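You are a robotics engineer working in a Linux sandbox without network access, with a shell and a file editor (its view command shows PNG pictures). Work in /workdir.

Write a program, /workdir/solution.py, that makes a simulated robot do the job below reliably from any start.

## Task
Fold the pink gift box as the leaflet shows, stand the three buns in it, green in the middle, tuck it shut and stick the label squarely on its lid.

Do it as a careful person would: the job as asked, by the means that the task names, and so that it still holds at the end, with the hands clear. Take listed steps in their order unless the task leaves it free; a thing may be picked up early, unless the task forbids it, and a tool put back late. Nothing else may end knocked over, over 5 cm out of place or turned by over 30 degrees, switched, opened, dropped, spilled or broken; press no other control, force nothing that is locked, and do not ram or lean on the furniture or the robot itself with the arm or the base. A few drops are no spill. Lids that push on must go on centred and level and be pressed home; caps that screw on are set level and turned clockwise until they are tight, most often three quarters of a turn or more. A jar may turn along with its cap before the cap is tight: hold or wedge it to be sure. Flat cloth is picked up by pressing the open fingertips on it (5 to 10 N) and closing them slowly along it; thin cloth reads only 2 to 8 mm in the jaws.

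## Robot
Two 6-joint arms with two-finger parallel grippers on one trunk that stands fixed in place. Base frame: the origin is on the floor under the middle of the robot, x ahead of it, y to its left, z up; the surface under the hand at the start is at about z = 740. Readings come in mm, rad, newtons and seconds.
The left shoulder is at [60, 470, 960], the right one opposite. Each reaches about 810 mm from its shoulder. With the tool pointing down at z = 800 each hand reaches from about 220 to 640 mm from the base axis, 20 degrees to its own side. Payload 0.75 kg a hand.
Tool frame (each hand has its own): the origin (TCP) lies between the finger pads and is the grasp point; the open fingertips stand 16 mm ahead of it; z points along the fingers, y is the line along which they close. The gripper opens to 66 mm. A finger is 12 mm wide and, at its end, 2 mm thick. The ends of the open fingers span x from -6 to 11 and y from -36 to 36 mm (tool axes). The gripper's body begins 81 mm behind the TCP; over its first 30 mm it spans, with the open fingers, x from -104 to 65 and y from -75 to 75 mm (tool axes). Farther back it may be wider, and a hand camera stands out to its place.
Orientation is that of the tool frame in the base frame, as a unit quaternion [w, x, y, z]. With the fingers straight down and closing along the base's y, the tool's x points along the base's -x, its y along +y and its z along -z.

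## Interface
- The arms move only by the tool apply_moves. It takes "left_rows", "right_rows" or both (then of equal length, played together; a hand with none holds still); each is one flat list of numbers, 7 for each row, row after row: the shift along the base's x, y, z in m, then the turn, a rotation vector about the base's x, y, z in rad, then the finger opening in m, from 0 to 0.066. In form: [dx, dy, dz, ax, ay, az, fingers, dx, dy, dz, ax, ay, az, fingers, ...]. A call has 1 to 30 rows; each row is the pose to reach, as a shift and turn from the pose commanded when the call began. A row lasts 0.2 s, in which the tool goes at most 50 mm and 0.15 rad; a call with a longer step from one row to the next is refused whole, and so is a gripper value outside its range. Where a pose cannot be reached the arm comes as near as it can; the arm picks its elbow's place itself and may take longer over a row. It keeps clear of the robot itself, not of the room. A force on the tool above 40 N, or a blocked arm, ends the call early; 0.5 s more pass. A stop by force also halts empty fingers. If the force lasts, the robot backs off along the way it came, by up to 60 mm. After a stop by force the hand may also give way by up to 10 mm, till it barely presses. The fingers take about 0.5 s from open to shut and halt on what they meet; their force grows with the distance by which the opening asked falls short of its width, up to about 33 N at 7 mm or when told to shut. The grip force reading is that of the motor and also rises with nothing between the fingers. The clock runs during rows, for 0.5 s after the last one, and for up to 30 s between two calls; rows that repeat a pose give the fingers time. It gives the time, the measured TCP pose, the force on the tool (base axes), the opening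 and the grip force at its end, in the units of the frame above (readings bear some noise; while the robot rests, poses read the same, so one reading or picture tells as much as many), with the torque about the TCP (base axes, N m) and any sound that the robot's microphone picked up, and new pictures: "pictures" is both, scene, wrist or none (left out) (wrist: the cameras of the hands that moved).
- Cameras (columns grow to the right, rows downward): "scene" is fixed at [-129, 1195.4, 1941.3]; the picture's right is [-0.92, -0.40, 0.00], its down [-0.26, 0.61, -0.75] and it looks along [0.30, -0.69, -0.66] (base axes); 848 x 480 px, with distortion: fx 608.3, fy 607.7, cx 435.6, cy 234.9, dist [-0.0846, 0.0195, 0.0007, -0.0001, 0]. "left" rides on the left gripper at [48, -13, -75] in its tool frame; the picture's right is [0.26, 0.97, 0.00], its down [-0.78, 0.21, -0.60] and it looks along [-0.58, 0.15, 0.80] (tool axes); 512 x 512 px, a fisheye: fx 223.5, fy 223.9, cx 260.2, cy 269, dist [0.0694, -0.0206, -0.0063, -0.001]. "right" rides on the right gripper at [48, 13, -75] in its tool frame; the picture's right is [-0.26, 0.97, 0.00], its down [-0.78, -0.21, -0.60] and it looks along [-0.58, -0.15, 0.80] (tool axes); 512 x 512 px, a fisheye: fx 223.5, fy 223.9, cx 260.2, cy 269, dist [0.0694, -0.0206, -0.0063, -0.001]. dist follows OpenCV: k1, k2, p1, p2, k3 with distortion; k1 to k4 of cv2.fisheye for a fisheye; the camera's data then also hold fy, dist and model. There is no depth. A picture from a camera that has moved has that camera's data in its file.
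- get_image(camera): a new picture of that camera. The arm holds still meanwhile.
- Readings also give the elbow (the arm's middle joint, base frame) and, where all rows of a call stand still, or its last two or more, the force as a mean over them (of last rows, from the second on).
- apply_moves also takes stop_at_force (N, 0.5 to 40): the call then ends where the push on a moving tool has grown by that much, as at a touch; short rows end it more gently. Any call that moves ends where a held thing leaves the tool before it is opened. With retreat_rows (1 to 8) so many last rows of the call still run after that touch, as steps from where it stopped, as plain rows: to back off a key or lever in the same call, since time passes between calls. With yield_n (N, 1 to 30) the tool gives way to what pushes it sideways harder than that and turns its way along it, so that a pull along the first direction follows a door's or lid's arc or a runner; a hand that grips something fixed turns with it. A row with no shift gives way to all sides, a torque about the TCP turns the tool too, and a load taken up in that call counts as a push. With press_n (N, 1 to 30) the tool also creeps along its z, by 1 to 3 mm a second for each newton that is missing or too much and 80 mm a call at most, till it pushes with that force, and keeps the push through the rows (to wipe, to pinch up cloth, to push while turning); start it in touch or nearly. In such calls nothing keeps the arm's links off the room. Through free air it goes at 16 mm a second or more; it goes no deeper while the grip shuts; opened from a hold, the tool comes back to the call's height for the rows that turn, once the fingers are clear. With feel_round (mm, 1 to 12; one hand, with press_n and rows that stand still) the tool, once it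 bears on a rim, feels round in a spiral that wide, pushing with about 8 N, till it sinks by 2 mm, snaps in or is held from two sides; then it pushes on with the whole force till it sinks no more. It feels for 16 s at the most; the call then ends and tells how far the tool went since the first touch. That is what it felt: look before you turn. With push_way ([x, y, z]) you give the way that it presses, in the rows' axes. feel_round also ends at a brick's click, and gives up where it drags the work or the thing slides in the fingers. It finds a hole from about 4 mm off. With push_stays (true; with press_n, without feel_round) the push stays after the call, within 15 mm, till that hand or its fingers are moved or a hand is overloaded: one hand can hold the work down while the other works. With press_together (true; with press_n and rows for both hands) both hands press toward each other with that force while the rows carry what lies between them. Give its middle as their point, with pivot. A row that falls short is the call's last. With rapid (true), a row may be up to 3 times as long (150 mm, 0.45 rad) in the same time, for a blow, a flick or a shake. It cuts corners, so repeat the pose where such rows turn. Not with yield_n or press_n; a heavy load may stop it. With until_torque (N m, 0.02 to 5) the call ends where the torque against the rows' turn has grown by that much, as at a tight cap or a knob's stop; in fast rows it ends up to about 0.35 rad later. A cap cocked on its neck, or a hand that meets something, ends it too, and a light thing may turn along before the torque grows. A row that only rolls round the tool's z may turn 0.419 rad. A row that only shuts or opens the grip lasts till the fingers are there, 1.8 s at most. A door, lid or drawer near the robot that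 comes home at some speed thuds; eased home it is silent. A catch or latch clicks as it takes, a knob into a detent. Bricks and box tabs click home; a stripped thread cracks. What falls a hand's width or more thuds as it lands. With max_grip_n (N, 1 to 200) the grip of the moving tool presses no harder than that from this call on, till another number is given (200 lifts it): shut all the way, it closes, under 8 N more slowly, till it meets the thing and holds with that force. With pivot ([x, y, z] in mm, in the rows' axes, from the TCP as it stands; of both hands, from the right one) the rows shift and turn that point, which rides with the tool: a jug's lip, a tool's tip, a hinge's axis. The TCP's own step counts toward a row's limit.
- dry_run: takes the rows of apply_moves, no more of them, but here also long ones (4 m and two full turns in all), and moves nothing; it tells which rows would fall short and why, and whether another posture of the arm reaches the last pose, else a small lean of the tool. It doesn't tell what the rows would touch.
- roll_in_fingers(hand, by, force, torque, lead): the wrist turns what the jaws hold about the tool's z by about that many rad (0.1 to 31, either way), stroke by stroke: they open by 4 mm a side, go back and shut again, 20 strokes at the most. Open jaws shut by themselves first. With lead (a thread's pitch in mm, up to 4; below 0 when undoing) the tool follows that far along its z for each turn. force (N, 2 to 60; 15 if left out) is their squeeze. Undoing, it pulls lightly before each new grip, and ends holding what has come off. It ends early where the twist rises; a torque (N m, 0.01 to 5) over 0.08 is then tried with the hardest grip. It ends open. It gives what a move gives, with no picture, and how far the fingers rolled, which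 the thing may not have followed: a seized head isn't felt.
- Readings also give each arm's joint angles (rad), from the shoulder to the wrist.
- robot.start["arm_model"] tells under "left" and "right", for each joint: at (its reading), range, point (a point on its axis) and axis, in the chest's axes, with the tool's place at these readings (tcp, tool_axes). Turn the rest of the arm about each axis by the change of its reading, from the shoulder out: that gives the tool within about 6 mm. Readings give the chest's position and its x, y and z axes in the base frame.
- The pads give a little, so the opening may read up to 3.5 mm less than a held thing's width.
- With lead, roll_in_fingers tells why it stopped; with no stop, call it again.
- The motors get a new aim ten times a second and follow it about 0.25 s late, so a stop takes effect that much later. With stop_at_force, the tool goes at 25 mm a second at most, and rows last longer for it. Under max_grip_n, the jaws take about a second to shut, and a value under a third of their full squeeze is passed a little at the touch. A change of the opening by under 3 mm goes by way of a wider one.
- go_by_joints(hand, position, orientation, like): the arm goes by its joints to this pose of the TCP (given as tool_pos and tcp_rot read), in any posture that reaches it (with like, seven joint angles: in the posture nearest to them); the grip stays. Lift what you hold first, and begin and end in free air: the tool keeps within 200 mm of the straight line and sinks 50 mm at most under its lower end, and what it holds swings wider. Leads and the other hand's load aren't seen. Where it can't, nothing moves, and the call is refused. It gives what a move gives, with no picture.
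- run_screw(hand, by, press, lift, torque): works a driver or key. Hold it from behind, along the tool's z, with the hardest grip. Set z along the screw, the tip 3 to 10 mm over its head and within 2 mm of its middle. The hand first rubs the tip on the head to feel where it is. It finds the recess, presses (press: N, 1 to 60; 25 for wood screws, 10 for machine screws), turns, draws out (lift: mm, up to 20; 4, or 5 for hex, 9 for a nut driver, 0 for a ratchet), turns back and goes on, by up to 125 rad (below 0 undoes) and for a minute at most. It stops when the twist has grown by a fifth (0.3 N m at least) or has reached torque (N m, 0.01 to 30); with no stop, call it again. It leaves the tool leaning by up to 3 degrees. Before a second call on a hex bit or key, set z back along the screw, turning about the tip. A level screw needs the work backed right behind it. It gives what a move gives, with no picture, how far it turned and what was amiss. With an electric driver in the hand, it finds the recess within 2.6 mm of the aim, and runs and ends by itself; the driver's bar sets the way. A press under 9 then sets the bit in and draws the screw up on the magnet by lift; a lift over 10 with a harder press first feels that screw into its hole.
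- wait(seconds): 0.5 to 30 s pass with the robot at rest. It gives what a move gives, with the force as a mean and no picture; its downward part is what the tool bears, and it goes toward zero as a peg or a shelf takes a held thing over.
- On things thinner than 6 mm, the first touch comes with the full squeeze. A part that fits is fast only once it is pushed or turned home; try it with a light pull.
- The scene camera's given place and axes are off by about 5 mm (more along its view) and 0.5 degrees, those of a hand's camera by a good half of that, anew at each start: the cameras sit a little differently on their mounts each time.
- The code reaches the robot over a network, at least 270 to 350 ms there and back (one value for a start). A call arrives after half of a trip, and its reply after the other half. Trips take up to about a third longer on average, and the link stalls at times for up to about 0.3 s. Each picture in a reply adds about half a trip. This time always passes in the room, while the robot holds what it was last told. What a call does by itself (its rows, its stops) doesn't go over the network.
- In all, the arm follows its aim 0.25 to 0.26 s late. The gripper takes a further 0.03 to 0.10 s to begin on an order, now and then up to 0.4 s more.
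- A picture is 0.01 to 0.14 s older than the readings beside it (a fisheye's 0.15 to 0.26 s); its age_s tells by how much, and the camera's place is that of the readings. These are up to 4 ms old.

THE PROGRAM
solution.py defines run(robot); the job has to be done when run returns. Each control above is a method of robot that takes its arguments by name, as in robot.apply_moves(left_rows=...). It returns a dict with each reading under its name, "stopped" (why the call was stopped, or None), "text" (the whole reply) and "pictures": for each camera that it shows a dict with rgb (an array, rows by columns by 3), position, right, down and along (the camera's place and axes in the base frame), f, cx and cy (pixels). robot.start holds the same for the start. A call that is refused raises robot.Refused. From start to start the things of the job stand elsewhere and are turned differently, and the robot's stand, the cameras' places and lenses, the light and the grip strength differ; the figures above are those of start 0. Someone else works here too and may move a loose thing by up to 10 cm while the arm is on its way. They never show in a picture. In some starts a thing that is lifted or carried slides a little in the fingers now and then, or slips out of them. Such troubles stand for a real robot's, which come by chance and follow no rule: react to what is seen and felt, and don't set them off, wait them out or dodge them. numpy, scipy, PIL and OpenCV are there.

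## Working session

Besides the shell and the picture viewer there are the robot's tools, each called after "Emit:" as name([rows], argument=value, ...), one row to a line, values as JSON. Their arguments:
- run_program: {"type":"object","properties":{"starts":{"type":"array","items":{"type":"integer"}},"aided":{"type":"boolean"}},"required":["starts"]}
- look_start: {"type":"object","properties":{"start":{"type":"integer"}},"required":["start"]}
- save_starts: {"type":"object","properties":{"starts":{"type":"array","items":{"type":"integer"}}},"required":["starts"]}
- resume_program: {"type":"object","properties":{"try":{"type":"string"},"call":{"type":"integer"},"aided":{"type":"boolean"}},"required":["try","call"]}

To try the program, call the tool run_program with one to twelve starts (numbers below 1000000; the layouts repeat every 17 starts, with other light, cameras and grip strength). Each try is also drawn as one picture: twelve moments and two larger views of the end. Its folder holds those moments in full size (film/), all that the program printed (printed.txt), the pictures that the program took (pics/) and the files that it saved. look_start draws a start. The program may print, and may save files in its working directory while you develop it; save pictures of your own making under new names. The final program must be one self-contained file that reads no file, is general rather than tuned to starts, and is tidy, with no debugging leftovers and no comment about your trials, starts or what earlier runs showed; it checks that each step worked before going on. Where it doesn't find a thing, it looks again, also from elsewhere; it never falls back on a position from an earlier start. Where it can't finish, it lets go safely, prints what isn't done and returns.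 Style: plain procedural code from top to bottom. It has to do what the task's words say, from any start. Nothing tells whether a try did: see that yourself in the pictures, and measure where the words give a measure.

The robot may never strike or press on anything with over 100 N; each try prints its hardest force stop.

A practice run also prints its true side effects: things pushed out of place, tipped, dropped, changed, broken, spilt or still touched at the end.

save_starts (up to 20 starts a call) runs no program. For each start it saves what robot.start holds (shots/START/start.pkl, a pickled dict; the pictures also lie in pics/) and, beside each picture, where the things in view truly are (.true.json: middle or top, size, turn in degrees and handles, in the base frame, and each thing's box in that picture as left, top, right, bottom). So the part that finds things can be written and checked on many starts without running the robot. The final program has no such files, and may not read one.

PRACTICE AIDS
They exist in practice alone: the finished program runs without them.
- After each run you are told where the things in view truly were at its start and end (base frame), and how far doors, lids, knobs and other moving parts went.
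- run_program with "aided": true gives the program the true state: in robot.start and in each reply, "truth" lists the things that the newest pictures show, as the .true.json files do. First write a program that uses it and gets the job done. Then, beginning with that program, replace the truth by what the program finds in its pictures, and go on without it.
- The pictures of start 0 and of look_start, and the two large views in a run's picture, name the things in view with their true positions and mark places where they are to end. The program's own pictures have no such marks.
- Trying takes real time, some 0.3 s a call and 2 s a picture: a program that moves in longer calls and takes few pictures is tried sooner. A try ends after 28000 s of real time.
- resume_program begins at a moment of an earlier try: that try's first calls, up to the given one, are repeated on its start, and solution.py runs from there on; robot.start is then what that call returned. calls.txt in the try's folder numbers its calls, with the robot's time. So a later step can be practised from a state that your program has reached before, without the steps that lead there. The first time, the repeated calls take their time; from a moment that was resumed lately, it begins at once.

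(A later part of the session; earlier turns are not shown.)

```bash
cd /workdir && cat src/50_buns.py src/60_lid.py
```

```text
# ---------------------------------------------------------------- buns

CARRY = 14
TRAY_PLACE = vec(326, 0, 15)


def over_table(hand, x, y):
    """A pose from which a hand's camera looks straight down on a place."""
    return pose(vec(x, y - 40 * SIDE[hand], 925), aim(-90 * SIDE[hand], 0), 66)


def survey_buns(count):
    """Find so many buns on the table, outside the box."""
    found = []
    for x, y in ((430, 310), (330, 390), (520, 370), (480, 190), (320, 200), (420, 500)):
        travel({"left": [over_table("left", x, y)]})
        for colour, p, plain in find_buns(look("left"), level_grid(190, 730, 40, 600, TABLE + RIM, 2)):
            boxed = (np.abs(in_box("left", p)[:2]) < (60, 110)).all()
            if plain > 0.25 and not boxed and all(norm(p - other) > 35 for _, other in found):
                found.append((colour, p))
        print("buns", found)  # DEV
        if len(found) >= count:
            W["buns"] = found
            return
    raise Trouble("only %d of %d buns are seen standing on the table" % (len(found), count))


def at_bun(p, heading, up=0, gap=66, force=0):
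    """A waypoint with the pads on the rim of the case of a bun that stands at p."""
    return pose(p + vec(4 * cos(heading), 4 * sin(heading), 12.5 + up), aim(heading, 27), gap, -force * UP)


def bun_heading(p):
    """The heading from which the hand best reaches a bun's place on the table."""
    things, best = obstacles("left"), (-np.inf, None)
    for heading in range(-150, 121, 10):
        points = [at_bun(p, heading, up) for up in (0, 50, 100)]
        for q in postures("left", points[0]["p"], points[0]["R"]):
            rows = [joints_for("left", point["p"], point["R"], q) for point in points]
            if all(row is not None and row[4] * q[4] > 0 for row in rows):
                room = min(min((row - Q_LOW).min(), (Q_HIGH - row).min(), abs(row[4])) for row in rows)
                best = max(best, (min(clearance("left", q, things), 15) + 50 * min(room, 0.3) - abs(heading) / 60, heading))
    if best[1] is None:
        raise Trouble("a bun's place is out of reach")
    return best[1]


def holds_bun():
    return "bun's place" in W and W["reply"]["left_finger_gap"] > 34


def pick_bun(k):
    """Grip the k-th bun on the table by its case and lift it."""
    colour, p = W["buns"].pop(k)
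    heading = bun_heading(p)
    travel({"left": [at_bun(p, heading, z) for z in (70, 35, 0)]})
    for _ in range(4):
        move("left", at_bun(p, heading, 35))
        settle("left", within=1.2)
        near = [q for seen, q, plain in find_buns(look("left"), plane_grid(p + RIM * UP, np.eye(3), 70, 70, 1.5))
                if seen == colour and plain > 0.2 and norm(q - p) < 32]
        print("bun at", p, [q - p for q in near])  # DEV
        if not near:
            raise Trouble("a bun is no longer where it was")
        off, p = norm(near[0] - p), near[0]
        if off < 8:
            break
    move("left", at_bun(p, heading, 28), at_bun(p, heading), speed=60)
    W["bun's place"] = (p, heading)
    move("left", at_bun(p, heading, 0, 30), hold=4, max_grip_n=7)
    where("left", "gripped")  # DEV
    move("left", at_bun(p, heading, CARRY, 30), hold=1)
    if not holds_bun():
        raise Trouble("a bun is not between the fingers")


def stand_bun(p, heading, way=(), up=CARRY):
    """Carry the held bun by a way to above p, and stand it there."""
    path = [*way] + [at_bun(p, heading, z, 30) for z in (up, 4, -1)]
    travel({"left": path})
    move("left", *path[:-2], speed=110)
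    settle("left", within=1.0 if up > 30 else 4.0, tries=2)
    if not holds_bun():
        raise Trouble("a bun has slipped from the fingers")
    move("left", *path[-2:], speed=50)
    where("left", "down")  # DEV
    del W["bun's place"]
    move("left", at_bun(p, heading, -1, 56), hold=2, max_grip_n=200)
    move("left", at_bun(p, heading, 9, 56), at_bun(p, heading, 25, 60), at_bun(p, heading, 85 if way else 60, 60), speed=50)


def box_bun(y, up):
    """Bring the held bun low over the table, lift it just over the side wall, and stand it at y in the box."""
    heading = W["place"][2]
    way = [at_bun(at("left", (*spot, CARD))["p"], heading, z, 30)
           for spot, z in (((26, 182), CARRY), ((-3, 140), 69), ((-7, 56), 69), ((-7, 43), up))]
    stand_bun(at("left", (1, y, CARD))["p"], heading, way, up)


def in_the_way(p):
    return p[1] < W["first place"][1] + (325 if 380 < p[0] < 600 else 262)


def clear_buns():
    """Stand the buns that would be in the way of the folding farther out on the table."""
    for _ in range(4):
        survey_buns(3)
        near = [k for k, (_, p) in enumerate(W["buns"]) if in_the_way(p)]
        if not near:
            return
        k = max(near, key=lambda k: W["buns"][k][1][1])
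        p, others = W["buns"][k][1], [q for j, (_, q) in enumerate(W["buns"]) if j != k]
        spots = [vec(x, y, TABLE) for x in range(270, 581, 10) for y in range(320, 461, 10)]
        spot = min((q for q in spots if not any(in_the_way(q + (x, -14, 0)) for x in (-14, 14))
                    and all(norm(q - other) > 90 for other in others)), key=lambda q: norm(q - p))
        pick_bun(k)
        stand_bun(spot, bun_heading(spot))
    raise Trouble("the buns are still in the way")


def boxed_buns():
    """Look into the box: the buns in it from right to left, each as y and colour."""
    travel({"left": [at_bun(at("left", (-8, 0, CARD))["p"], W["place"][2], 105)]})
    locate("left")
    travel({"left": [at_bun(at("left", (-8, 0, CARD))["p"], W["place"][2], 105)]})
    origin, B = box_frame(W["place"])
    buns = find_buns(look("left"), plane_grid(origin + (CARD + RIM) * UP, B, 60, 110, 1.5))
    print("boxed", [(c, in_box("left", p), round(s, 2)) for c, p, s in buns]); tbuns()  # DEV
    return sorted((in_box("left", p)[1], colour) for colour, p, plain in buns if plain > 0.2)


def spread_buns(y):
    """Part the two outer buns with the backs of the fingers."""
    p, heading = at("left", (1, y, CARD))["p"], W["place"][2]
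    move("left", at_bun(p, heading, 60, 0), at_bun(p, heading, 0, 0))
    settle("left")
    p = at("left", (1, 0, CARD))["p"]
    move("left", at_bun(p, heading, 0, 53), speed=20, hold=1)
    move("left", at_bun(p, heading, 0, 40), at_bun(p, heading, 95, 40))


def close_up_bun(y):
    """Nudge an outer bun toward the middle, out of the way of the lid's wing."""
    s = np.sign(y)
    R = ry(-27) @ grip_axes(90, -12 * s, 180)
    move("left", *[at("left", (4, s * y, z), R, 0) for y, z in ((abs(y) + 10, 95), (abs(y) + 23, 31))])
    settle("left")
    move("left", *[at("left", (4, s * y, z), R, 0) for y, z in ((77, 31), (80, 34), (68, 95))], speed=30)


def box_buns():
    park("right")
    for _ in range(10):
        place_tray("left", TRAY_PLACE, 20, 7)
        buns = boxed_buns()
        ys, colours = [y for y, _ in buns], [colour for _, colour in buns]
        if colours == ["purple", "green", "purple"]:
            if max(-ys[0], ys[2]) < 60:
                return
            close_up_bun(max(ys, key=abs))
        elif "green" in colours:
            raise Trouble("the green bun is not in the middle")
        elif len(ys) == 2 and (ys[1] - ys[0] < 108 or abs(sum(ys)) > 14):
            spread_buns(np.mean(ys))
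        else:
            colour, y = ("green", np.mean(ys)) if len(ys) == 2 else ("purple", 43 if ys and ys[0] < 0 else -43)
            if len(W["buns"]) != 3 - len(ys):
                survey_buns(3 - len(ys))
            pick_bun([seen for seen, _ in W["buns"]].index(colour))
            box_bun(y, 50 if ys and max(ys) > -15 else CARRY)
    raise Trouble("the buns do not stand in a row")


# ---------------------------------------------------------------- the lid

WINGS = ("left lid wing", "right lid wing")


def both_hands(waypoint, *steps):
    return {hand: [waypoint(hand, *step) for step in steps] for hand in HANDS}


def wing_pinch(hand, angle, gap=0, back=0):
    R = rz(angle) @ grip_axes(90, 60, 90)
    point = vec(52.5, 92, 116) + rz(angle) @ vec(0, 21, 0) - back * R[:, 2]
    return with_folds(hand, {"left lid wing": angle}, at(hand, point, R, gap))


def wing_squeeze(hand, angle, out=0):
    """One finger behind the upright lid, the other on the wing's outside."""
    point = vec(52.5, 92 + out, 116) + rz(angle) @ vec(np.interp(angle, (30, 90), (3.5, 1.5)), 37, 0)
    R = grip_axes(90, 65, 90)
    gap = np.interp(angle, (95, 125), (66, 54)) - point[0]
    force = np.interp(angle, (45, 90, 140), (0, 1.6, 2.2)) * (out <= 0)
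    return with_folds(hand, {"left lid wing": angle}, at(hand, point, R, gap, (0, -force, 0), -np.sign(R[0, 1])))


def bend_wings():
    arrive(both_hands(wing_pinch, (0, 50, 60), (0,), (45,), (88,)))
    W["doubts"] |= set(WINGS)
    move_both(both_hands(wing_pinch, (0, 50), (0,)), hold=3)
    where("left", "wings pinched"); where("right")  # DEV
    move_both(both_hands(wing_pinch, *zip(np.linspace(0, 88, 12))), hold=10)
    where("left", "wings bent"); where("right")  # DEV
    move_both(both_hands(wing_pinch, *zip(np.linspace(88, 48, 6)), (48, 30), (48, 30), (48, 30, 55)))
    W["folds"].update(dict.fromkeys(WINGS, 47))


def crease_wings(peak=142):
    start = min(W["folds"][wing] for wing in WINGS)
    paths = both_hands(wing_squeeze, (start, 35), (start, 8), *zip(np.linspace(start, peak, 12)), (peak, -6))
    arrive(paths)
    W["doubts"] |= set(WINGS)
    move_both(paths, speed=40)
    where("left", "wings squeezed"); where("right")  # DEV
    rest(6)
    R = grip_axes(90, 65, 90)
    move_both({hand: [wing_squeeze(hand, a, 1) for a in np.linspace(peak, 100, 4)]
               + [at(hand, (27, y, 116), R, 66) for y in (100, 160)] for hand in HANDS}, speed=60)
    W["folds"].update(dict.fromkeys(WINGS, 87))


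def flap_pinch(angle, gap=0, back=0):
    R = ry(-angle) @ grip_axes(90, 57, 90)
    point = vec(52.5 + angle / 15, 0, 158.5) + ry(-angle) @ vec(0, 0, 27) - back * R[:, 2]
    return with_folds("right", {"tuck flap": angle}, at("right", point, R, gap, -UP * (gap == 0) * angle / 20))


def bend_flap(peak=100):
    arrive({"right": [flap_pinch(0, 50, 60)] + [flap_pinch(a) for a in np.linspace(0, peak, 5)]})
    W["doubts"].add("tuck flap")
    move("right", flap_pinch(0, 50), flap_pinch(0), hold=3)
    where("right", "flap pinched")  # DEV
    move("right", *[flap_pinch(a) for a in np.linspace(0, peak, 12)], hold=5)
    where("right", "flap bent")  # DEV
    move("right", *[flap_pinch(a) for a in np.linspace(peak, 54, 6)], flap_pinch(54, 1), flap_pinch(54, 30), flap_pinch(54, 30),
         flap_pinch(54, 30, 60))
    W["folds"]["tuck flap"] = 50


def lid_axes(lid, lean):
    return ry(-lean) @ grip_axes(90, max(32 - lid / 2, 4), 90)


def lid_cage(lid, flap, reach, more=0, off=0):
    """The right hand astride the lid's front corner: one fingertip on the tuck flap, one on the lid."""
    folds = {"back wall": 90, "lid": lid, "tuck flap": flap}
    R = lid_axes(lid, np.clip(lid + flap / 2 - 86, -6, 26))
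    front = -np.sign(R[0, 1])
    (shift, P), L = panel_frame("tuck flap", folds), panel_frame("lid", folds)[1]
    point = shift + P @ vec(208.5 + reach, 0, -1.5)
    gap = ((point - vec(51.5, 0, 60)) @ L[:, 2] + 3 - max(flap - 85, 0) / 10) / max(front * R[:, 1] @ L[:, 2], 0.1)
    push = P[:, 2] * (max(flap - 52, 0) / 19 + more) + L[:, 2] * lid / 35
    return with_folds("right", folds, at("right", point - off * P[:, 2], R, np.clip(gap + max(40 - lid, 0), 0, 66), push * (off == 0), front))


def on_lid(lid, lean, gap, press=0, off=0):
    folds = {"back wall": 90, "lid": lid, "tuck flap": 100}
    (shift, P), R = panel_frame("lid", folds), lid_axes(lid, lean)
    return with_folds("right", folds, at("right", shift + P @ vec(176, 0, -1.5 - off), R, gap, P[:, 2] * press, np.sign(R[0, 1])))


def back_stop(force=0, off=0):
    return at("left", (57 + off, 8, 48 + off), grip_axes(44, 58, 330), 0, (-force, 0, 0))


def tuck_flap():
    """Draw the lid down by its flap, curl the flap under, and lead it in behind the front wall."""
    def curl(steps, more, hold=0):
        move_both({"right": [lid_cage(*step, more) for step in steps],
                   "left": [back_stop(max(step[1] - 75, 0) / 18 + more) for step in steps]}, speed=40, hold=hold)
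        where("right", "curl"); where("left")  # DEV

    lid, flap = W["folds"]["lid"], W["folds"]["tuck flap"]
    start, half_shut, curled, tucked = (lid, flap, 29), (max(lid, 49), flap + 16, 34), (49, 113, 35), (67, 111, 33)
    down = [lid_cage(*start, 0, off) for off in (20, 6)] + [lid_cage(*step) for step in np.linspace(start, half_shut, 8)]
    travel({"left": [back_stop(0, 30), back_stop()]})
    arrive({"right": down + [lid_cage(*tucked)]})
    move("left", back_stop())
    where("left", "stop")  # DEV
    W["doubts"] |= {"lid", "tuck flap"}
    move("right", *down[1:], speed=50)
    where("right", "lid down")  # DEV
    curl(np.linspace(half_shut, curled, 8), 0.3)
    # The soft arms give way to the flap; they push harder until they are as close together as they should be.
    more = 0.3
    while more < 1 and sum(SIDE[hand] * (in_box(hand, tip(hand)[0]) - in_box(hand, goal(hand)[0]))[0] for hand in HANDS) > 3:
        more += 0.3
        curl([curled], more, 1)
    curl(np.linspace(curled, tucked, 5), more)
    gap = W["right"]["gap"]
    move_both({"right": [on_lid(a, lean, gap, 3) for a, lean in ((71, 16), (76, 5), (82, -3))], "left": [back_stop()]}, speed=40)


def press_lid():
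    gap = W["right"]["gap"]
    move("right", on_lid(90, -5, gap, 3), on_lid(91, -5, gap, 5), speed=40)
    where("right", "shut")  # DEV
    rest(8)
    move("right", *[on_lid(90, -5, gap, 0, off) for off in (0, 10, 40, 100)], speed=50)
    W["folds"].update({"lid": 91, "tuck flap": 88})


def fold_lid():
    """Bend the tuck flap and both wings of the upright lid."""
    if max(W["folds"][wing] for wing in WINGS) < 20:
        place_tray("left", TRAY_PLACE, 28, 8)
    if W["folds"]["tuck flap"] < 35:
        park("left")
        bend_flap()
        locate("right")
        demand("tuck flap", 35)
    if min(W["folds"][wing] for wing in WINGS) < 30:
        bend_wings()
        locate_wings()
        for wing in WINGS:
            demand(wing, 30)
    if min(W["folds"][wing] for wing in WINGS) < 78:
        crease_wings()
        locate_wings()
        for wing in WINGS:
            demand(wing, 78)


def locate_wings():
    for hand in HANDS:
        W["doubts"] = {hand + " lid wing"}
        locate(hand, 1)


def shut_lid():
    if W["folds"]["lid"] < 68:
        tuck_flap()
        press_lid()
        move("left", back_stop(0, 5), back_stop(0, 40), speed=50)
        park("left")
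    elif W["folds"]["lid"] < 78:
        path = [on_lid(W["folds"]["lid"], -5, 0, 0, off) for off in (40, 4)]
        arrive({"right": path})
        move("right", path[1])
        press_lid()
    W["doubts"] = {"lid", "tuck flap"}
    locate("right")
    demand("lid", 78)
    W["folds"].update({"lid": 91, "tuck flap": 88})
```

```bash
cd /workdir && cat src/40_fold.py
```

```text
# ---------------------------------------------------------------- holding, prying, sliding

def rest(seconds):
    take_reply(W["robot"].wait(seconds=seconds))


def on_card(hand, x, y, R, gap, above=0, force=0):
    """A waypoint at which the lowest corner of the fingertips stands on the flat card, or above it."""
    corner = 5 * abs(R[2, 0]) + (gap / 2 + 2) * abs(R[2, 1])
    return at(hand, (x, y, 2.4 + corner + above), R, gap, (0, 0, -force))


def hold_down(hand, x, y, R, force=17, gap=66, above=80):
    """Press the card onto the table with the fingertips."""
    path = [on_card(hand, x, y, R, gap, *step) for step in ((above, 0), (8, 0), (0.5, 0), (0, force))]
    arrive({hand: path})
    move(hand, *path[1:])


def let_go(hand, rise=70):
    p = goal(hand)[0]
    move(hand, pose(p), pose(p + 4 * UP), pose(p + rise * UP))


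def pry(hand, name, hinge, out, length, camera, angle):
    """Lever a flat panel up: one fingertip stands on its crease, the other grips its edge."""
    way, hinge = vec(cos(out), sin(out), 0), vec(*hinge, 0)
    outer = 1 if grip_axes(0, 0, camera)[:, 1] @ way > 0 else -1

    def at_edge(lean, off, z, down=0, inward=0):
        return at(hand, hinge + way * (length + off) + UP * z, grip_axes(out, lean, camera), length,
                  -UP * down - way * inward, outer)

    def on_crease(lean, inward=0):
        return dict(at(hand, hinge + UP * 2.4, grip_axes(out, lean, camera), length,
                       -UP * 12 - way * inward, -outer), gap=length - 20)

    for _ in range(3):
        if W["folds"][name] > 9:
            return
        arrive({hand: [at_edge(5, 6, 40), on_crease(0), on_crease(-angle)]})
        W["doubts"].add(name)
        move(hand, at_edge(5, 6, 8))
        move(hand, at_edge(5, 6, 3), at_edge(5, 5, 0), at_edge(5, 0, 0, 1, 3.5), at_edge(5, 0, 0, 3, 3.5),
             at_edge(2.2, 0, 0, 12, 3.5), speed=40)
        W[hand]["gap"] = length - 20
        move(hand, *[on_crease(lean, 3.5) for lean in (2.2, 2.2, 2.2, 1.2, 0.2)],
             *[on_crease(-lean) for lean in np.linspace(3, angle, int(angle / 5))], max_grip_n=9)
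        where(hand, "pried")  # DEV
        W[hand]["gap"] = length + 4
        wide = min(length + 12, 66)
        move(hand, at(hand, hinge + UP * 4, grip_axes(out, -angle, camera), wide, finger=-outer),
             at(hand, hinge + UP * 45, grip_axes(out, 5 - angle, camera), wide, finger=-outer), max_grip_n=200)
        W["folds"][name] = 0.43 * angle
        locate(hand)
    demand(name, 9)


def on_panel(hand, name, folds, point, R=None, gap=None, push=(0, 0, 0), finger=0):
    """A waypoint that rides on a panel of the left half, mirrored for the right hand."""
    shift, P = panel_frame(name, folds)
    return with_folds(hand, folds, at(hand, shift + P @ vec(*point), None if R is None else P @ R, gap, P @ vec(*push), finger))


def slide(place):
    """Drag the blank toward a place with both hands on its flat side panels."""
    def both(*steps):
        return {hand: [at(hand, (20, 125, z), grip_axes(0, 0, 150), 66, -force * UP) for z, force in steps]
                for hand in HANDS}

    arrive(both((60, 0)))
    move_both(both((10, 0), (3, 0), (2.5, 6)))
    paths = both((2.5, 6))
    for W["place"] in np.linspace(W["place"], place, 5)[1:]:
        for hand, (point,) in both((2.5, 6)).items():
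            paths[hand].append(dict(point, push=point["push"] + 2.4 * unit(point["p"] - paths[hand][-1]["p"])))
    for path in paths.values():
        path += [dict(path[-1], push=path[-1]["push"] * part) for part in (1, 1, 0.8, 0.6, 0.4, 0.2, 0, 0)]
    move_both(paths, speed=50)
    move_both(both((5, 0), (70, 0)))


def place_blank(place, far, turned):
    for _ in range(5):
        if not is_off(place, far, turned):
            return
        slide(place + 0.15 * (place - W["place"]))
        locate("left")
    if is_off(place, 2 * far, 2 * turned):
        raise Trouble("the blank does not slide into place")


# ---------------------------------------------------------------- the front and back walls
# A crease springs back by about 40 %, so each is bent far beyond square and held there for a while.

def on_wall(wall, angle, point, R, gap, most, force):
    """A pinch on a long wall. Beyond the angle `most` the hand turns no further, to stay off the table, and bears down."""
    shift, P = panel_frame(wall, {wall: angle})
    axes = panel_frame(wall, {wall: min(angle, most)})[1] @ R
    push = vec(-0.1 * np.sign(point[0]), 0, -1) * np.interp(angle, (105, most, most + 8), (0, 6, force))
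    return with_folds("left", {wall: angle}, at("left", shift + P @ point - UP * max(angle - most, 0) / 7, axes, gap, push))


def front_pinch(angle, gap=0, back=0):
    R = rz(-24) @ grip_axes(180, 90, 90)
    return on_wall("front wall", angle, vec(-91, 42, CARD / 2) - back * R[:, 2], R, gap, 134, 11)


def back_pinch(angle, gap=0, back=0):
    R = rz(-37) @ grip_axes(90, 90, 180)
    return on_wall("back wall", angle, vec(100 + 0.7 * back, 91 + 0.75 * back, CARD / 2), R, gap, 124, 10)


def ear_pinch(wall, ear, gap=0, back=0, finger=0):
    point = vec(74, 124, CARD / 2 - 2 * finger) + back * vec(0.9, 0.6, 0)
    return on_panel("left", "left back ear", {"back wall": wall, "left back ear": ear}, point,
                    rz(-38) @ grip_axes(90, 90, 180), gap, finger=finger)


def demand_card(hand, name):
    if not 1.0 < W["reply"][hand + "_finger_gap"] < 5.5:
        raise Trouble("the %s is not between the fingers" % name)


def swing(pinch, start, end, **options):
    move("left", *[pinch(a) for a in np.linspace(start, end, int(abs(end - start) / 4) + 2)[1:]], **options)


def crease_wall(pinch, wall, ear, start, peak):
    demand_card("left", wall)
    W["doubts"] |= {wall, "left " + ear}
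    swing(pinch, start, 128)
    swing(pinch, 128, peak, max_grip_n=10)
    rest(8)
    where("left", "over")  # DEV
    swing(pinch, peak, 128)
    swing(pinch, 128, 92, max_grip_n=200)
    W["folds"].update({wall: 87, "left " + ear: -8})


def scoop_front_wall():
    """Raise the pried front wall with a finger behind it, and pinch it."""
    angle = W["folds"]["front wall"]
    R = ry(-5) @ grip_axes(90, 24, 90)
    overlap = min(58.5 * sin(angle) - 4, 18) / -R[2, 2]

    def behind(angle, up=0, out=0, force=0, gap=62):
        shift, P = panel_frame("front wall", {"front wall": angle})
        point = shift + P @ vec(-110, 50, 0) + overlap * R[:, 2] + vec(-out, 0, up)
        return with_folds("left", {"front wall": angle}, at("left", point, R, gap, (force, 0, 0), finger=-1))

    travel({"left": [behind(angle, 45, 7), front_pinch(90, 20)]})
    W["doubts"].add("front wall")
    move("left", behind(angle, 0, 7), behind(angle), behind(angle, force=1.2), behind(angle, force=2.4),
         *[behind(a, (a - angle) / 35, 0, 2.4, min(overlap * cos(a) / sin(a) + 20, 62))
           for a in np.linspace(angle, 88, 12)], speed=60)
    where("left", "raised")  # DEV
    move("left", behind(88, 2, force=2.4, gap=0), speed=15, hold=2)
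    move("left", *[front_pinch(93, gap, 21 - overlap) for gap in (0, 12, 12)],
         front_pinch(93, 12), front_pinch(93, 12), front_pinch(90), hold=2)
    where("left", "pinched")  # DEV
    W["folds"]["front wall"] = 88


def fold_front_wall():
    if W["folds"]["front wall"] > 82:
        return
    place_blank(vec(374, 35, 0), 9, 3.5)
    travel({"left": [at("left", (-60, 150, 90), grip_axes(90, 0, 120), 66)]})
    hold_down("right", 17, 56, grip_axes(100, 33, 270), gap=46)
    pry("left", "front wall", (-51, 80), 180, 59, 90, 42)
    scoop_front_wall()
    let_go("right", 15)
    move("right", at("right", (30, 150, 90)))
    W["place"] = vec(360, 40, 3)
    move("left", front_pinch(88), speed=50)
    crease_wall(front_pinch, "front wall", "front ear", 88, 152)
    move("left", front_pinch(92, 24), front_pinch(92, 24, 50))
    locate("left", 1)
    W["folds"]["right front ear"] = W["folds"]["left front ear"]
    demand("front wall", 82)


def raise_back_wall():
    """The back wall has no free edge, so it is drawn up by its ear."""
    pry("left", "left back ear", (70, 99), 90, 48.7, 180, 33)
    under = [at("left", point, grip_axes(60, 33, 170), 30, finger=1) for point in
             ((78, 158, 40), (78, 155, 10), (78, 153, 4.5), (78, 142, 4.5), (78, 139, 13), (77, 132, 22))]
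    up = [ear_pinch(a, np.interp(a, (0, 45, 90), (62, 38, -4))) for a in np.linspace(0, 98, 14)]
    travel({"left": under[:1] + up})
    W["doubts"] |= {"back wall", "left back ear"}
    move("left", *under[1:], ear_pinch(0, 62, 30, finger=1), speed=45)
    move("left", ear_pinch(0, 62, 6, finger=1), ear_pinch(0, 62), hold=2)
    demand_card("left", "left back ear")
    move("left", *up)
    where("left", "up")  # DEV
    move("left", ear_pinch(80, -4), ear_pinch(62, 0), ear_pinch(62, 0, 50), ear_pinch(54, 0, 50, 20), back_pinch(52, 50, 88))
    W["folds"].update({"back wall": 42, "left back ear": 8})
    locate("left")
    demand("back wall", 28)


def grip_back_wall(angle):
    arrive({"left": [back_pinch(angle, 50, 88)] + [back_pinch(a) for a in np.linspace(angle, 135, 8)]})
    W["doubts"].add("back wall")
    move("left", back_pinch(angle, 50), back_pinch(angle), hold=3)
    where("left", "deep")  # DEV
    demand_card("left", "back wall")


def leave_back_wall():
    move("left", back_pinch(88), back_pinch(88, 40), back_pinch(88, 40, 88))


def fold_back_wall():
    if W["folds"]["back wall"] > 81:
        return
    if W["folds"]["back wall"] < 28:
        place_blank(vec(362, 42, 3), 14, 5)
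    hold_down("right", 0, 156, grip_axes(90, 28, 90))
    if W["folds"]["back wall"] < 28:
        raise_back_wall()
    angle = max(W["folds"]["back wall"], 52)
    grip_back_wall(angle)
    let_go("right")
    park("right")
    crease_wall(back_pinch, "back wall", "back ear", angle, 151)
    W["place"] = side_place("right")
    move("left", back_pinch(90), speed=50)
    leave_back_wall()
    locate("left", 1)
    demand("back wall", 81)


# ---------------------------------------------------------------- the side walls

def side_place(hand):
    """Where the box lies while a side is folded: within both hands' reach, and clear of the feeder."""
    return W["first place"] if hand == "right" else vec(372, -45, 0)


def fold_ear(hand, wall, peak=142):
    way, name = (1 if wall == "back" else -1), "left %s ear" % wall
    leans = ((58, 80, 104), (50, 54, 62), (90, 100, 115)) if way > 0 else ((106, 98, 88), (46, 50, 54), (90, 95, 113))
    ear, stands = "%s %s ear" % (hand, wall), min(W["folds"][wall + " wall"], 88)

    def behind(angle, off=0, up=0, out=0):
        shift, P = panel_frame(name, {wall + " wall": np.interp(angle, (40, 100), (stands, stands + 3)), name: angle})
        R = grip_axes(*[np.interp(angle, (0, 80, 145), lean) for lean in leans])
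        point = shift + P @ vec(way * np.interp(angle, (55, 100), (62, 80)), 139, -4 - off) + vec(0, out, up)
        return with_folds(hand, {name: angle}, at(hand, point, R, 0, P[:, 2] * (off == 0) * max(angle, 0) / 108))

    start = W["folds"][ear]
    path = [behind(start, 10, 50, 40), behind(start, 10)] + [behind(a) for a in np.linspace(start, peak, 12)]
    travel({hand: path})
    W["doubts"] |= {ear, wall + " wall"} - W["fixed"]
    move(hand, *path[1:], speed=70)
    where(hand, "ear")  # DEV
    rest(6)
    move(hand, *[behind(a, 1) for a in np.linspace(peak, 70, 6)], dict(behind(70, 3, 70, 30), gap=10), pose(gap=66))
    W["folds"][ear] = 82


def on_inner_wall(outer, inner, off=0, reach=36):
    """A point on the inner wall's outside, with the outer wall and the double crease above it at these angles."""
    top = inner * np.interp(inner, (22, 100), (0.1, 0.5))
    shift, P = panel_frame("left inner wall", {"left outer wall": outer, "left wall top": top, "left inner wall": inner - top})
    return shift + P @ vec(-9, 168 + reach, -off)


def under_side(hand, outer, inner, lean, gap, off=0, up=0):
    R = ry(np.interp(lean, (18, 38), (-26, 0))) @ grip_axes(90, lean, 180)
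    return with_folds(hand, side_folds(outer, inner), at(hand, on_inner_wall(outer, inner, off) + UP * up, R, gap, finger=1))


def scoop_path(hand):
    under = [at(hand, (-9, y, z), grip_axes(90, 38, 180), 44, finger=1)
             for y, z in ((240, 50), (238, 10), (234, 4.5), (210, 4.5))]
    return under + [under_side(hand, *step) for step in (
        (10, 22, 42, 44), (25, 28, 46, 44), (45, 36, 40, 44), (62, 45, 30, 44), (76, 56, 20, 40), (84, 70, 12, 34),
        (85, 90, 10, 30))]


def lift_side(hand):
    """Scoop the side up with a finger under the pried inner wall."""
    path = scoop_path(hand)
    travel({hand: path})
    W["doubts"] |= {hand + " outer wall", hand + " inner wall"}
    move(hand, *path[1:], speed=60, hold=10)
    where(hand, "lifted")  # DEV
    move(hand, *[under_side(hand, *step, 44) for step in ((78, 70, 14), (62, 52, 22), (42, 36, 32))],
         under_side(hand, 42, 36, 32, 44, 8, 45), speed=80)
    W["folds"].update({hand + " outer wall": 50, hand + " wall top": 17, hand + " inner wall": 23})


def side_axes(lean):
    return ry(-12) @ grip_axes(90, lean, 0)


def on_side(hand, z, gap=0, force=0):
    return at(hand, (-3, 100.3, z), side_axes(0), gap, -force * UP)


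def roll_side(hand):
    """Push the outer wall up, roll the inner wall over the ears and squeeze the two together."""
    outer = W["folds"][hand + " outer wall"]
    bent = W["folds"][hand + " wall top"] + W["folds"][hand + " inner wall"]

    def push(outer, inner, reach, lean, y, off=1, up=0, force=0):
        """One fingertip on the inner wall, the other as far out as y."""
        inner = max(inner, bent)
        point = on_inner_wall(outer, inner, off, reach) + vec(5, 0, up)
        gap = min((y - point[1]) / cos(lean), 66)
        return with_folds(hand, side_folds(outer, inner), at(hand, point, side_axes(lean), gap, (0, -force * cos(inner), -force), 1))

    def prop(outer, off=0, back=0):
        """The outer fingertip behind the outer wall."""
        (shift, P), R = panel_frame("left outer wall", {"left outer wall": outer}), side_axes(max(93 - outer, 22))
        point = shift + P @ vec(-4, 149, -1 - off) - back * R[:, 2]
        return with_folds(hand, side_folds(outer, bent), at(hand, point, R, 66, P[:, 2] * (off == 0) * outer / 50, -1))

    def squeeze(gap, z, force, lean=-4):
        return at(hand, (-3, 106.5 - gap / 2, z), side_axes(lean), gap, -force * UP)

    # Pushed close to the double crease, the card bends at both of its lines and not only at the nearer one.
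    if bent < 70:
        path = [push(outer, bent, 22, 17, 300, 18, 50), push(outer, bent, 22, 17, 300, 14), push(outer, bent, 20, 20, 300, 4),
                push((outer + 82) / 2, bent, 18, 24, 300, 2), push(82, 48, 16, 24, 135), push(88, 70, 15, 22, 116, force=2.5)]
    else:
        path = [prop(outer, 14, 50), prop(outer, 12)] + [prop(a) for a in np.linspace(outer, 89, 6)]
    path += [push(89, 95, 15, 16, 109, force=3.5), squeeze(24, 50, 4.5, 6), squeeze(24, 38, 4, 0), squeeze(24, 21, 3)]
    travel({hand: path})
    W["doubts"] |= {hand + " outer wall", hand + " inner wall"}
    W["clicked"] = False
    move(hand, *path[1:], speed=50)
    where(hand, "deep")  # DEV
    # As the jaws close they slide down the walls and draw the tab into its slot.
    move(hand, squeeze(18, 18, 4), squeeze(13, 15, 5), speed=12, hold=2)
    move(hand, on_side(hand, 12, 9.5, 7), speed=6)
    move(hand, on_side(hand, 11, 6, 11), speed=6, hold=1)
    where(hand, "pinched")  # DEV
    for grip in (7, 9):
        if not W["clicked"] and 7 < W["reply"][hand + "_finger_gap"] < 12:
            stroke_side(hand, grip)
    move(hand, on_side(hand, 11, 6), on_side(hand, 11, 28), on_side(hand, 90, 28), max_grip_n=200)
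    W["folds"].update({hand + " outer wall": 90, hand + " wall top": 75, hand + " inner wall": 104})


def stroke_side(hand, grip):
    """Stroke down a side with a light pinch, so that the pad drags the inner wall along."""
    move(hand, on_side(hand, 11, 6), on_side(hand, 11, 14), on_side(hand, 27, 14), speed=40)
    move(hand, on_side(hand, 27), hold=5, max_grip_n=grip)
    move(hand, on_side(hand, 27, 0, 2 * grip), on_side(hand, 15, 0, 2 * grip), speed=15, hold=1)
    where(hand, "stroked")  # DEV


def press_tab(hand):
    path = [at(hand, (-3, 99.5, z), side_axes(0), 0, (0, -force / 7, -force)) for z, force in ((90, 0), (68, 0), (64, 0), (62, 10))]
    travel({hand: path})
    move(hand, path[1])
    settle(hand)
    move(hand, *path[2:], hold=4, speed=40)
    where(hand, "tab")  # DEV
    move(hand, on_side(hand, 64), on_side(hand, 90, 30))


def carry_box(hand, place):
    """Drag the box to a place by a finished side wall."""
    arrive({hand: [on_side(hand, 90, 36), on_side(hand, 32)]})
    move(hand, on_side(hand, 32, 36), on_side(hand, 32), hold=2)
    path = [on_side(hand, 33) for W["place"] in np.linspace(W["place"], place, 5)]
    move(hand, *path, speed=70, hold=1)
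    move(hand, on_side(hand, 33, 30), on_side(hand, 90, 40))


def place_tray(hand, place, far=12, turned=4):
    for _ in range(3):
        if not is_off(place, far, turned):
            return
        carry_box(hand, place)
        locate(hand)
    raise Trouble("the box does not follow the hand")


def fold_side(hand):
    holder, outer = OTHER[hand], hand + " outer wall"
    if outer in W["fixed"]:
        return
    if hand == "left":
        place_tray("right", side_place(hand))
        hold_down(holder, 14, 50, grip_axes(160, 27, 268), 14, 0, 100)
    else:
        hold_down(holder, 0, 50, ry(-12) @ grip_axes(90, 22, 0), 14, 0, 100)
    locate(hand, 1)
    if W["folds"][outer] < 20:
        pry(hand, hand + " inner wall", (-14, 167), 90, 57, 0, np.interp(W["place"][1], (62, 100), (42, 35)))
    for wall in ("back", "front"):
        if W["folds"]["%s %s ear" % (hand, wall)] < 66:
            fold_ear(hand, wall)
            locate(hand)
            demand("%s %s ear" % (hand, wall), 66)
    mark(hand + "_ears")  # DEV
    if W["folds"][outer] < 30:
        lift_side(hand)
        locate(hand)
        demand(outer, 30)
    if hand == "right":
        square_walls()
    mark(hand + "_lifted")  # DEV
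    lock_side(hand)
    if hand == "right":
        leave_back_wall()
    else:
        let_go(holder, 110)
    park(holder)


def square_walls():
    """Folding an ear tips its wall outward, but the first side only locks over walls that stand square."""
    nudge = [at("right", (x, 70, z), ry(-6) @ grip_axes(90, 15, 90), 0, (force, 0, 0)) for x, z, force in
             ((-80, 130, 0), (-80, 48, 0), (-60, 48, 0), (-57, 48, 1.2))]
    travel({"right": nudge})
    move("right", *nudge[1:], nudge[-1], nudge[-1], *nudge[::-1], speed=70)
    W["folds"]["front wall"] = 88
    let_go("left", 110)
    angle = W["folds"]["back wall"]
    grip_back_wall(angle)
    move("left", *[dict(back_pinch(a), push=-6 * UP) for a in np.linspace(angle, 89, 6)])
    where("left", "held")  # DEV
    W["folds"]["back wall"] = 89
    locate("right", 1)


def lock_side(hand):
    outer = hand + " outer wall"
    for _ in range(3):
        if W["folds"][outer] < 80:
            roll_side(hand)
            locate(hand)
        if W["folds"][outer] >= 80:
            press_tab(hand)
            W["doubts"] |= set() if W["clicked"] else {outer, hand + " inner wall"}
            locate(hand)
            if W["clicked"]:
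                break
    else:
        raise Trouble("the %s tab has not clicked home" % hand)
    locked = [hand + " " + part for part in ("front ear", "back ear", "outer wall", "wall top", "inner wall")]
    W["folds"].update(dict.fromkeys(locked, 89.7))
    W["fixed"] |= set(locked)
```

```bash
cd /workdir && sed -n '/^def locate/,$p' src/35_fit.py; cat src/80_dev.py | sed -n '1,129p' | grep -n "^def \|^class " ; cat b.sh f.sh l.sh g.sh dev/all.py dev/e35.py dev/L.sh; ls dev
```

```text
def locate(hand, moves=0):
    """Find the box's place and folds with a hand's camera; from more sides, if the result is vague or surprising."""
    state, views = box_state(), []
    doubted = np.r_[[False] * 3, [name in W["doubts"] for name in NAMES[1:]]]
    for k in range(-(moves == 0), 3):
        spot = lookouts(hand)[k:k + 1]
        if spot:
            travel({hand: spot})
        elif views:
            break
        views.append(add_card_channels(look(hand)))
        drawn = refine_state(views, state, np.r_[25, 25, 12, 1 + 8 * doubted[3:]], (20, 14, 9, 6))[0]
        fit, sigma, share = fit_box(views, state, [state, climb_place(views, state, 8), drawn])
        if share < 0.6 and spot:
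            views = views[-1:]
            fit, sigma, share = fit_box(views, state, search_place(views, state) + [state])
        vague = (sigma[:3] > (1.8, 1.8, 0.8)).any() or (sigma[doubted] > 5).any()
        surprising = (np.abs(fit - state)[doubted] > 8).any() or norm((fit - state)[:3]) > 25
        tfit(hand, fit, sigma, share, len(views))  # DEV
        if share > 0.55:
            W.update(place=fit[:3], folds=dict(zip(NAMES[1:], fit[3:])))
        if share > 0.6 and not vague and len(views) >= max(moves, 2 * surprising):
            break
    if share < 0.55 or (sigma[:3] > 4).any():
        raise Trouble("the box cannot be made out")
    W["doubts"] = set()


def arrive(paths):
    """Travel to where the work begins, and make sure that the box has stayed where it was."""
    travel(paths)
    state, views = box_state(), [add_card_channels(look(next(iter(paths))))]
    fit, sigma, share = refine_state(views, state, np.r_[25, 25, 12, np.full(len(NAMES) - 1, 2)], (12, 8, 5, 3, 3))
    in_view = seen_edges(views[0], state)["length"].sum() > 250
    tfit("arrive", fit, sigma, share, in_view)  # DEV
    if in_view and (share < 0.4 or (np.abs(fit - state) > 4 + 2 * sigma)[:3].any()):
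        raise Trouble("the box has moved")


def is_off(place, far, turned):
    return norm((W["place"] - place)[:2]) > far or abs(W["place"][2] - place[2]) > turned


def demand(name, low, high=200):
    if not low <= W["folds"][name] <= high:
        raise Trouble("the %s stands at %d degrees" % (name, W["folds"][name]))
8:def print(*a, **k):
10:def say(*a): _print(*a); print(*a)
12:class Spy:
28:def mark(name):
31:def restore(robot, path):
33:def short(n): return ''.join(w[0] for w in n.split()).upper()
34:def truth(tag=''):
38:def run(robot):
43:def resume(robot, run, n):
52:def true_place():
58:def tlocate():
63:def where(hand, tag=''):
69:def moving(*names): DEV['moving']=names
70:def peek(hand,tag=''):
72:def with_folds(hand, folds, point): return dict(point, folds={k.replace('left', hand): v for k, v in folds.items()})
73:def derive():
84:def expect(name, lo, hi=200):
87:def tbuns():
91:def tlocate_off():
93:def tfit(hand, fit, sigma, share, n):
100:def tlabel(tag):
103:def steps(robot, first='survey', last='label', tries=1):
112:def auto_resume(robot):
127:def side_folds(outer, inner):
#!/bin/bash
# dev build: b.sh experiment.py
cd /workdir; cat src/[1-7]*.py src/80_dev.py > dev/sol.py; cat dev/sol.py dev/$1 > solution.py; python3 -m py_compile solution.py
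#!/bin/bash
# fake runs on layouts; output /tmp/fake/N.txt
cd /workdir; echo "$@" | tr ' ' '\n' | OMP_NUM_THREADS=1 OPENBLAS_NUM_THREADS=1 xargs -P2 -I{} sh -c 'python3 dev/fake.py {} > /tmp/fake/{}.txt 2>&1'
for n in "$@"; do echo "$n: $(tail -1 /tmp/fake/$n.txt | cut -c1-30) $(grep -h 'NOT DONE\|Error\|Trouble\|side y' /tmp/fake/$n/log.txt | cut -c1-140 | tr '\n' ';') $(grep -h 'label [0-9]' /tmp/fake/$n/log.txt | cut -c1-15)"; done
#!/bin/bash
cd /workdir; n=$(ls runs | tail -1 | cut -c1-3); for d in runs/${1:-$n}_*; do echo "== $d"; grep '^\[' $d/log.txt | cut -c1-${2:-170}; done; date +%H:%M
#!/bin/bash
# g.sh PATTERN [run] [width]: matching log lines of all starts of a run
cd /workdir; n=$(ls runs | tail -1 | cut -c1-3); for d in runs/${2:-$n}*; do echo "== ${d#runs/}"; grep '^\[' $d/log.txt | grep -E "$1" | sed -E "${SED:-s/ miss .* g / g /}" | cut -c1-${3:-150}; done; date +%H:%M
def dev(robot): steps(robot, tries=2)
def dev(robot):
    auto_resume(robot)
    shut_lid()
L () 
{ 
    grep '^\[' runs/063_start$1/log.txt | awk -F'[][]' -v a=$2 -v b=$3 '$2>=a && $2<=b' | sed -E "s/np.float(32|64)//g; s/array//g; s/ +/ /g" | cut -c1-${4:-170}
}
L.sh
a1.py
a2.py
a3.py
a4.py
a5.py
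a6.py
a7.py
all.py
build.py
cal.pkl
cam.py
col.py
crop.py
e1.py
e10.py
e11.py
e12.py
e13.py
e14.py
e15.py
e16.py
e17.py
e18.py
e19.py
e2.py
e20.py
e21.py
e22.py
e23.py
e24.py
e25.py
e3.py
e30.py
e31.py
e32.py
e33.py
e34.py
e35.py
e4.py
e5.py
e6.py
e7.py
e8.py
e9.py
ed.py
f.py
fake.py
from.txt
geom.py
hsearch.py
im.py
kin.py
lib0.py
lib1.py
mkset.py
ov.py
pnp0.py
psearch.py
q.py
search.py
set.pkl
sol.py
srch.py
t1.py
t2.py
t3.py
t4.py
tab.py
tr.py
tv.py
tv2.py
u.py
v2.py
v3.py
v4.py
v_leaf.py
```

```bash
cd /workdir && cat src/80_dev.py | cut -c1-220; cat > dev/L.sh <<'E'
L () { grep '^\[' runs/$1_start$2/log.txt | awk -F'[][]' -v a=$3 -v b=$4 '$2>=a && $2<=b' | sed -E "s/np.float(32|64)//g; s/array//g; s/ +/ /g" | cut -c1-${5:-170}; }
E
```

```text
# ---------------------------------------------------------------- DEV
import pickle, os, time, sys, traceback
np.set_printoptions(precision=1, suppress=True, linewidth=200)
LOG = []
_print = print
def print(*a, **k):
    with open('log.txt', 'a') as f: _print('[%d]' % DEV['n'], *a, **k, file=f)
def say(*a): _print(*a); print(*a)
DEV = dict(n=0, truth={}, t0=time.time())
class Spy:
    def __init__(s, robot): 
        s.r = robot; s.start = robot.start; s.Refused = robot.Refused
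        for t in s.start.get('truth', []): DEV['truth'][t['name'].replace('pink gift box ', '')] = dict(t, n=-1)
    def __getattr__(s, name):
        def call(**k):
            r = getattr(s.r, name)(**k)
            DEV['n'] += 1
            for t in r.get('truth', []): DEV['truth'][t['name'].replace('pink gift box ', '')] = dict(t, n=DEV['n'])
            derive()
            if 'left_tool_pos' in r: take_reply(r)
            extra = {a: b for a, b in r.items() if not a.startswith(('left_', 'right_', 'chest', 'left joints', 'right joints', 'stops so')) and a not in ('text', 'time_s', 'truth', 'pictures', 'arm_model') and not DEV.g
            if extra: print(name, extra)
            with open('log.pkl', 'ab') as f: pickle.dump(dict(r, n=DEV['n'], call=name, arms={h: dict(W[h]) for h in HANDS}, place=W.get('place'), W={k: v for k, v in W.items() if k not in ('robot', 'reply', 'views')}), 
            return r
        return call
def mark(name):
    pickle.dump(({k: v for k, v in W.items() if k != 'robot'}, DEV['n']), open('mark_%s_%d.pkl' % (name, DEV['n']), 'wb'))
    print('MARK', name, 'call', DEV['n'], 't', W['reply']['time_s'], 'real', int(time.time() - DEV['t0']))
def restore(robot, path):
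    d, DEV['n'] = pickle.load(open(path, 'rb')); W.update(d); W['robot'] = robot; take_reply(robot.start)
def short(n): return ''.join(w[0] for w in n.split()).upper()
def truth(tag=''):
    T = {k: v for k, v in DEV['truth'].items() if v['n'] == DEV['n']}
    b = T.get('pink gift box')
    print(tag, b and (b['centre'], b['yaw'] + 90, b['tilt']), ' '.join('%s=%.0f' % (short(k), v['now']) for k, v in sorted(T.items()) if 'now' in v and abs(v['now']) > 0.7))
def run(robot):
    W.setdefault('things', {}); W.update(clicked=False, label='on its feeder'); W['balance'] = dict(left=np.float32(1), right=np.float32(1), scene=np.float32(1))
    try: dev(Spy(robot))
    except Exception: say(" < ".join("%s:%d" % (f.name, f.lineno) for f in traceback.extract_tb(sys.exc_info()[2])[::-1]), repr(sys.exc_info()[1])[:300])
    print('real', int(time.time() - DEV['t0']))
def resume(robot, run, n):
    import glob
    with open(glob.glob('/workdir/runs/%s*' % run)[0] + '/log.pkl', 'rb') as f:
        while True:
            x = pickle.load(f)
            if x['n'] == n: break
    W.update(x.get('W') or pickle.load(open('/workdir/runs/006_start9/mark_cal.pkl', 'rb'))[0]); W.update(x['arms'], place=x['place'], robot=robot); DEV['n'] = n
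    if DEV.get('fake'): robot.r.r = robot.start = dict(robot.start, **{k: v for k, v in x.items() if k not in ('pictures', 'arms', 'place', 'W', 'box', 'n', 'call')})
    take_reply(robot.start)
def true_place():
    b = DEV['truth']['pink gift box']; hs = [b['yaw'] + 90]
    for k, v in DEV['truth'].items():
        if v['n'] == b['n'] and (k.endswith('outer wall') or k in ('front wall', 'back wall')):
            h = np.degrees(np.arctan2(v['axis'][1], v['axis'][0])); hs.append(hs[0] + (h - hs[0] + 45) % 90 - 45)
    return vec(b['centre'][0], b['centre'][1], np.mean(hs))
def tlocate():
    if DEV.get('fake'): return
    if 'toff' not in W: W['toff'] = W['place'] - true_place()
    W['place'] = true_place() + W['toff']
    W.setdefault('folds', {}).update({k: v['now'] for k, v in DEV['truth'].items() if 'now' in v and v['n'] == DEV['n']})
def where(hand, tag=''):
    o, B = box_frame(W['place']); m = vec(1, SIDE[hand], 1); r = lambda v: ' '.join('%.1f' % x for x in v)
    T = {k: v for k, v in DEV['truth'].items() if v['n'] == DEV['n']}; b = T.get('pink gift box'); old = DEV.setdefault('shown', {})
    ch = {k: v['now'] for k, v in T.items() if 'now' in v and abs(v['now'] - old.get(k, 0)) > 1.2}; old.update(ch)
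    print(tag, hand[0], 'miss', r(m * (B.T @ (tip(hand)[0] - goal(hand)[0]))), 'F', r(m * (B.T @ vec(*W['reply'][hand + '_ft_force']))), 'g', W['reply'][hand + '_finger_gap'], '|',
          b and '%d %d %d h%d t%d' % (*b['centre'], b['yaw'] + 90, b['tilt']), ' '.join('%s=%.0f' % (short(k), v) for k, v in sorted(ch.items())))
def moving(*names): DEV['moving']=names
def peek(hand,tag=''):
    look(hand); tlocate(); where(hand,tag)
def with_folds(hand, folds, point): return dict(point, folds={k.replace('left', hand): v for k, v in folds.items()})
def derive():
    T = DEV['truth']; n = DEV['n']; b = T.get('pink gift box')
    if not b or b['n'] != n: return
    B = rz(b['yaw'] + 90)
    for wall, sg in (('front', -1), ('back', 1)):
        if T.get(wall + ' wall', {}).get('n') == n: continue
        for h in HANDS:
            e = T.get('%s %s ear' % (h, wall), {})
            if e.get('n') == n:
                a = vec(*e['axis']) @ B * sg * SIDE[h]
                T[wall + ' wall'] = dict(now=np.degrees(np.arctan2(a[2], sg * a[0])), n=n, axis=B[:, 1])
def expect(name, lo, hi=200):
    v = DEV['truth'].get(name, {}).get('now', lo)
    if not DEV.get('fake') and not lo <= v <= hi: raise Trouble('%s %s' % (name, v))
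def tbuns():
    if 'toff' not in W: return
    o, B = box_frame(W['place']); out = [t for t in W['reply'].get('truth', []) if 'bun' in t['name']]
    print('buns', [(t['name'][0], *((vec(*t['centre']) + vec(*W['toff'][:2], 0) - o) @ B).round().astype(int).tolist(), t['tilt']) for t in out])
def tlocate_off():
    if not DEV.get('fake') and 'pink gift box' in DEV['truth']: W['toff'] = W['place'] - true_place(); print('toff', W['toff'])
def tfit(hand, fit, sigma, share, n):
    T = {k: v for k, v in DEV['truth'].items() if v['n'] == DEV['n']}
    has = 'pink gift box' in T and 'toff' in W
    err = fit[:3] - (true_place() + W['toff'] if has else W['place'])
    ang = [(k, a, T.get(k, {}).get('now', np.nan), s) for k, a, s in zip(NAMES[1:], fit[3:], sigma[3:])]
    if hand == 'arrive' and share > 0.6 and np.abs(fit[:3] - W['place']).max() < 3: return
    print('see', hand[0], int(n), 'q%.2f' % share, fit[:3].round().astype(int), 'err', err, 's%.1f' % sigma[:2].max(), ' '.join('%s=%.0f/%.0f~%.0f' % (short(k), a, t, s) for k, a, t, s in ang if k in W['doubts'] or abs(a
def tlabel(tag):
    if DEV.get('fake'): return
    print(tag, [(in_box('left', vec(*t['centre']) + vec(*W['toff'][:2], 0)), t['yaw'] + 90 - true_place()[2], t['tilt'], t['foot_top_z']) for t in W['reply'].get('truth', []) if t['name'] == 'order label'])
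def steps(robot, first='survey', last='label', tries=1):
    names = 'survey clear front back right left buns lid tuck label'.split()
    if first == 'survey': begin(robot); note_cameras()
    for name, (_, step) in list(zip(names, STEPS))[names.index(first):names.index(last) + 1]:
        if tries == 1: step()
        elif not persist(step): say('NOT DONE', name); break
        mark(name)
    back_off()
    if not DEV.get('fake'): look('scene'); DEV['shown'] = {}; where('left', 'final')
def auto_resume(robot):
    """Find the logged call that this resumed try begins at."""
    import glob
    t, p = robot.start['time_s'], robot.start['left_tool_pos']
    for d in sorted(glob.glob('/workdir/runs/%s*/log.pkl' % open('/workdir/dev/from.txt').read().strip())):
        with open(d, 'rb') as f:
            while True:
                try: x = pickle.load(f)
                except EOFError: break
                if abs(x.get('time_s', -9) - t) < 0.6 and norm(vec(*x['left_tool_pos']) - p) < 1.5 and norm(vec(*x['right_tool_pos']) - robot.start['right_tool_pos']) < 1.5:
                    W.update(x['W']); W.update(x['arms'], place=x['place'], robot=robot); DEV['n'] = x['n']; take_reply(robot.start)
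                    for m in glob.glob(d[:-7] + 'mark_*.pkl'):
                        if pickle.load(open(m, 'rb'))[1] == x['n']: restore(robot, m)
                    print('resumed', d[14:-8], x['n']); return
    raise Trouble('no such moment')
def side_folds(outer, inner):
    top = inner * np.interp(inner, (22, 100), (0.1, 0.5))
    return {"left outer wall": outer, "left wall top": top, "left inner wall": inner - top}
```

```bash
cd /workdir && . dev/L.sh; L 066 5 0 60 230; ls runs/066_start5 runs/066_start5/pics | head -60
```

```text
[8] calibration 14 [377.4 52.7 -21.1] [1.4 0.8 1.1 0.6 0.9 0.8 1.1 1.3 0.8 2.1 1. 1.9 2.6 0.9] [ 15.7 2.8 1.7 -71.3 -22.9 37.9 -1.6 1.3 0.6 3.5 -3.2 -3.9 -1.1 0.6 -5. -0.2 -9.9 -0.6] [ -8.6 0.8 -3.5 62.6 -25.6 -6.7 1.6 -1.3 1.3 5.
[10] label (([ 375.2, -381.7, 815.4]), 3.475)
[10] side y [372. 45. 0.]
[10] toff [3.4 4.7 0.7]
[10] MARK survey call 10 t 41.0 real 31
[12] buns [('purple', ([581.7, 277.2, 740. ])), ('purple', ([248.4, 248.4, 740. ])), ('green', ([368.6, 341.9, 740. ]))]
[15] bun at [581.7 277.2 740. ] []
[15] Trouble: a bun is no longer where it was
[23] see l 1 q0.86 [377 53 -21] err [-0.2 0.5 0.1] s0.7 
[25] see l 2 q0.89 [377 53 -21] err [-0. 0.3 0. ] s0.5 
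[27] buns [('purple', ([248., 247., 740.])), ('purple', ([671.5, 287.5, 740. ])), ('green', ([367.9, 340.9, 740. ]))]
[33] bun at [671.5 287.5 740. ] [([ 1.1, -0.3, 0. ])]
[35] gripped l miss 0.7 -1.1 4.9 F -6.9 -0.6 1.2 g 52.0 | 374 48 741 h-22 t0 
[36] tight travel left ((-24.76666577537162), (0, 0, 0)) -31.120237203229976 71.99999999999994
[39] down l miss 5.8 0.7 7.6 F -5.8 -0.8 8.8 g 40.8 | 374 48 741 h-22 t0 
[43] buns [('purple', ([247.8, 248.4, 740. ])), ('green', ([368.2, 342.2, 740. ]))]
[45] buns [('purple', ([247.8, 248.4, 740. ])), ('green', ([368.2, 342.2, 740. ]))]
[47] buns [('purple', ([247.8, 248.4, 740. ])), ('green', ([368.2, 342.2, 740. ]))]
[49] buns [('purple', ([247.8, 248.4, 740. ])), ('green', ([368.2, 342.2, 740. ]))]
[51] buns [('purple', ([247.8, 248.4, 740. ])), ('green', ([368.2, 342.2, 740. ]))]
[53] buns [('purple', ([247.8, 248.4, 740. ])), ('green', ([368.2, 342.2, 740. ]))]
[53] Trouble: only 2 of 3 buns are seen standing on the table
runs/066_start5:
calls.txt
film
film.png
log.pkl
log.txt
mark_survey_10.pkl
pics
printed.txt
solution.py

runs/066_start5/pics:
000_left.json
000_left.png
000_right.json
000_right.png
000_scene.json
000_scene.png
001_left.json
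001_left.png
001_right.json
001_right.png
002_left.json
002_left.png
002_right.json
002_right.png
004_left.json
004_left.png
004_right.json
004_right.png
006_left.json
006_left.png
006_right.json
006_right.png
010_left.json
010_left.png
010_right.json
010_right.png
011_left.json
011_left.png
011_right.json
011_right.png
013_left.json
013_left.png
013_right.json
013_right.png
016_right.json
016_right.png
018_left.json
018_left.png
022_left.json
022_left.png
033_left.json
033_left.png
035_left.json
035_left.png
038_left.json
038_left.png
045_left.json
045_left.png
```

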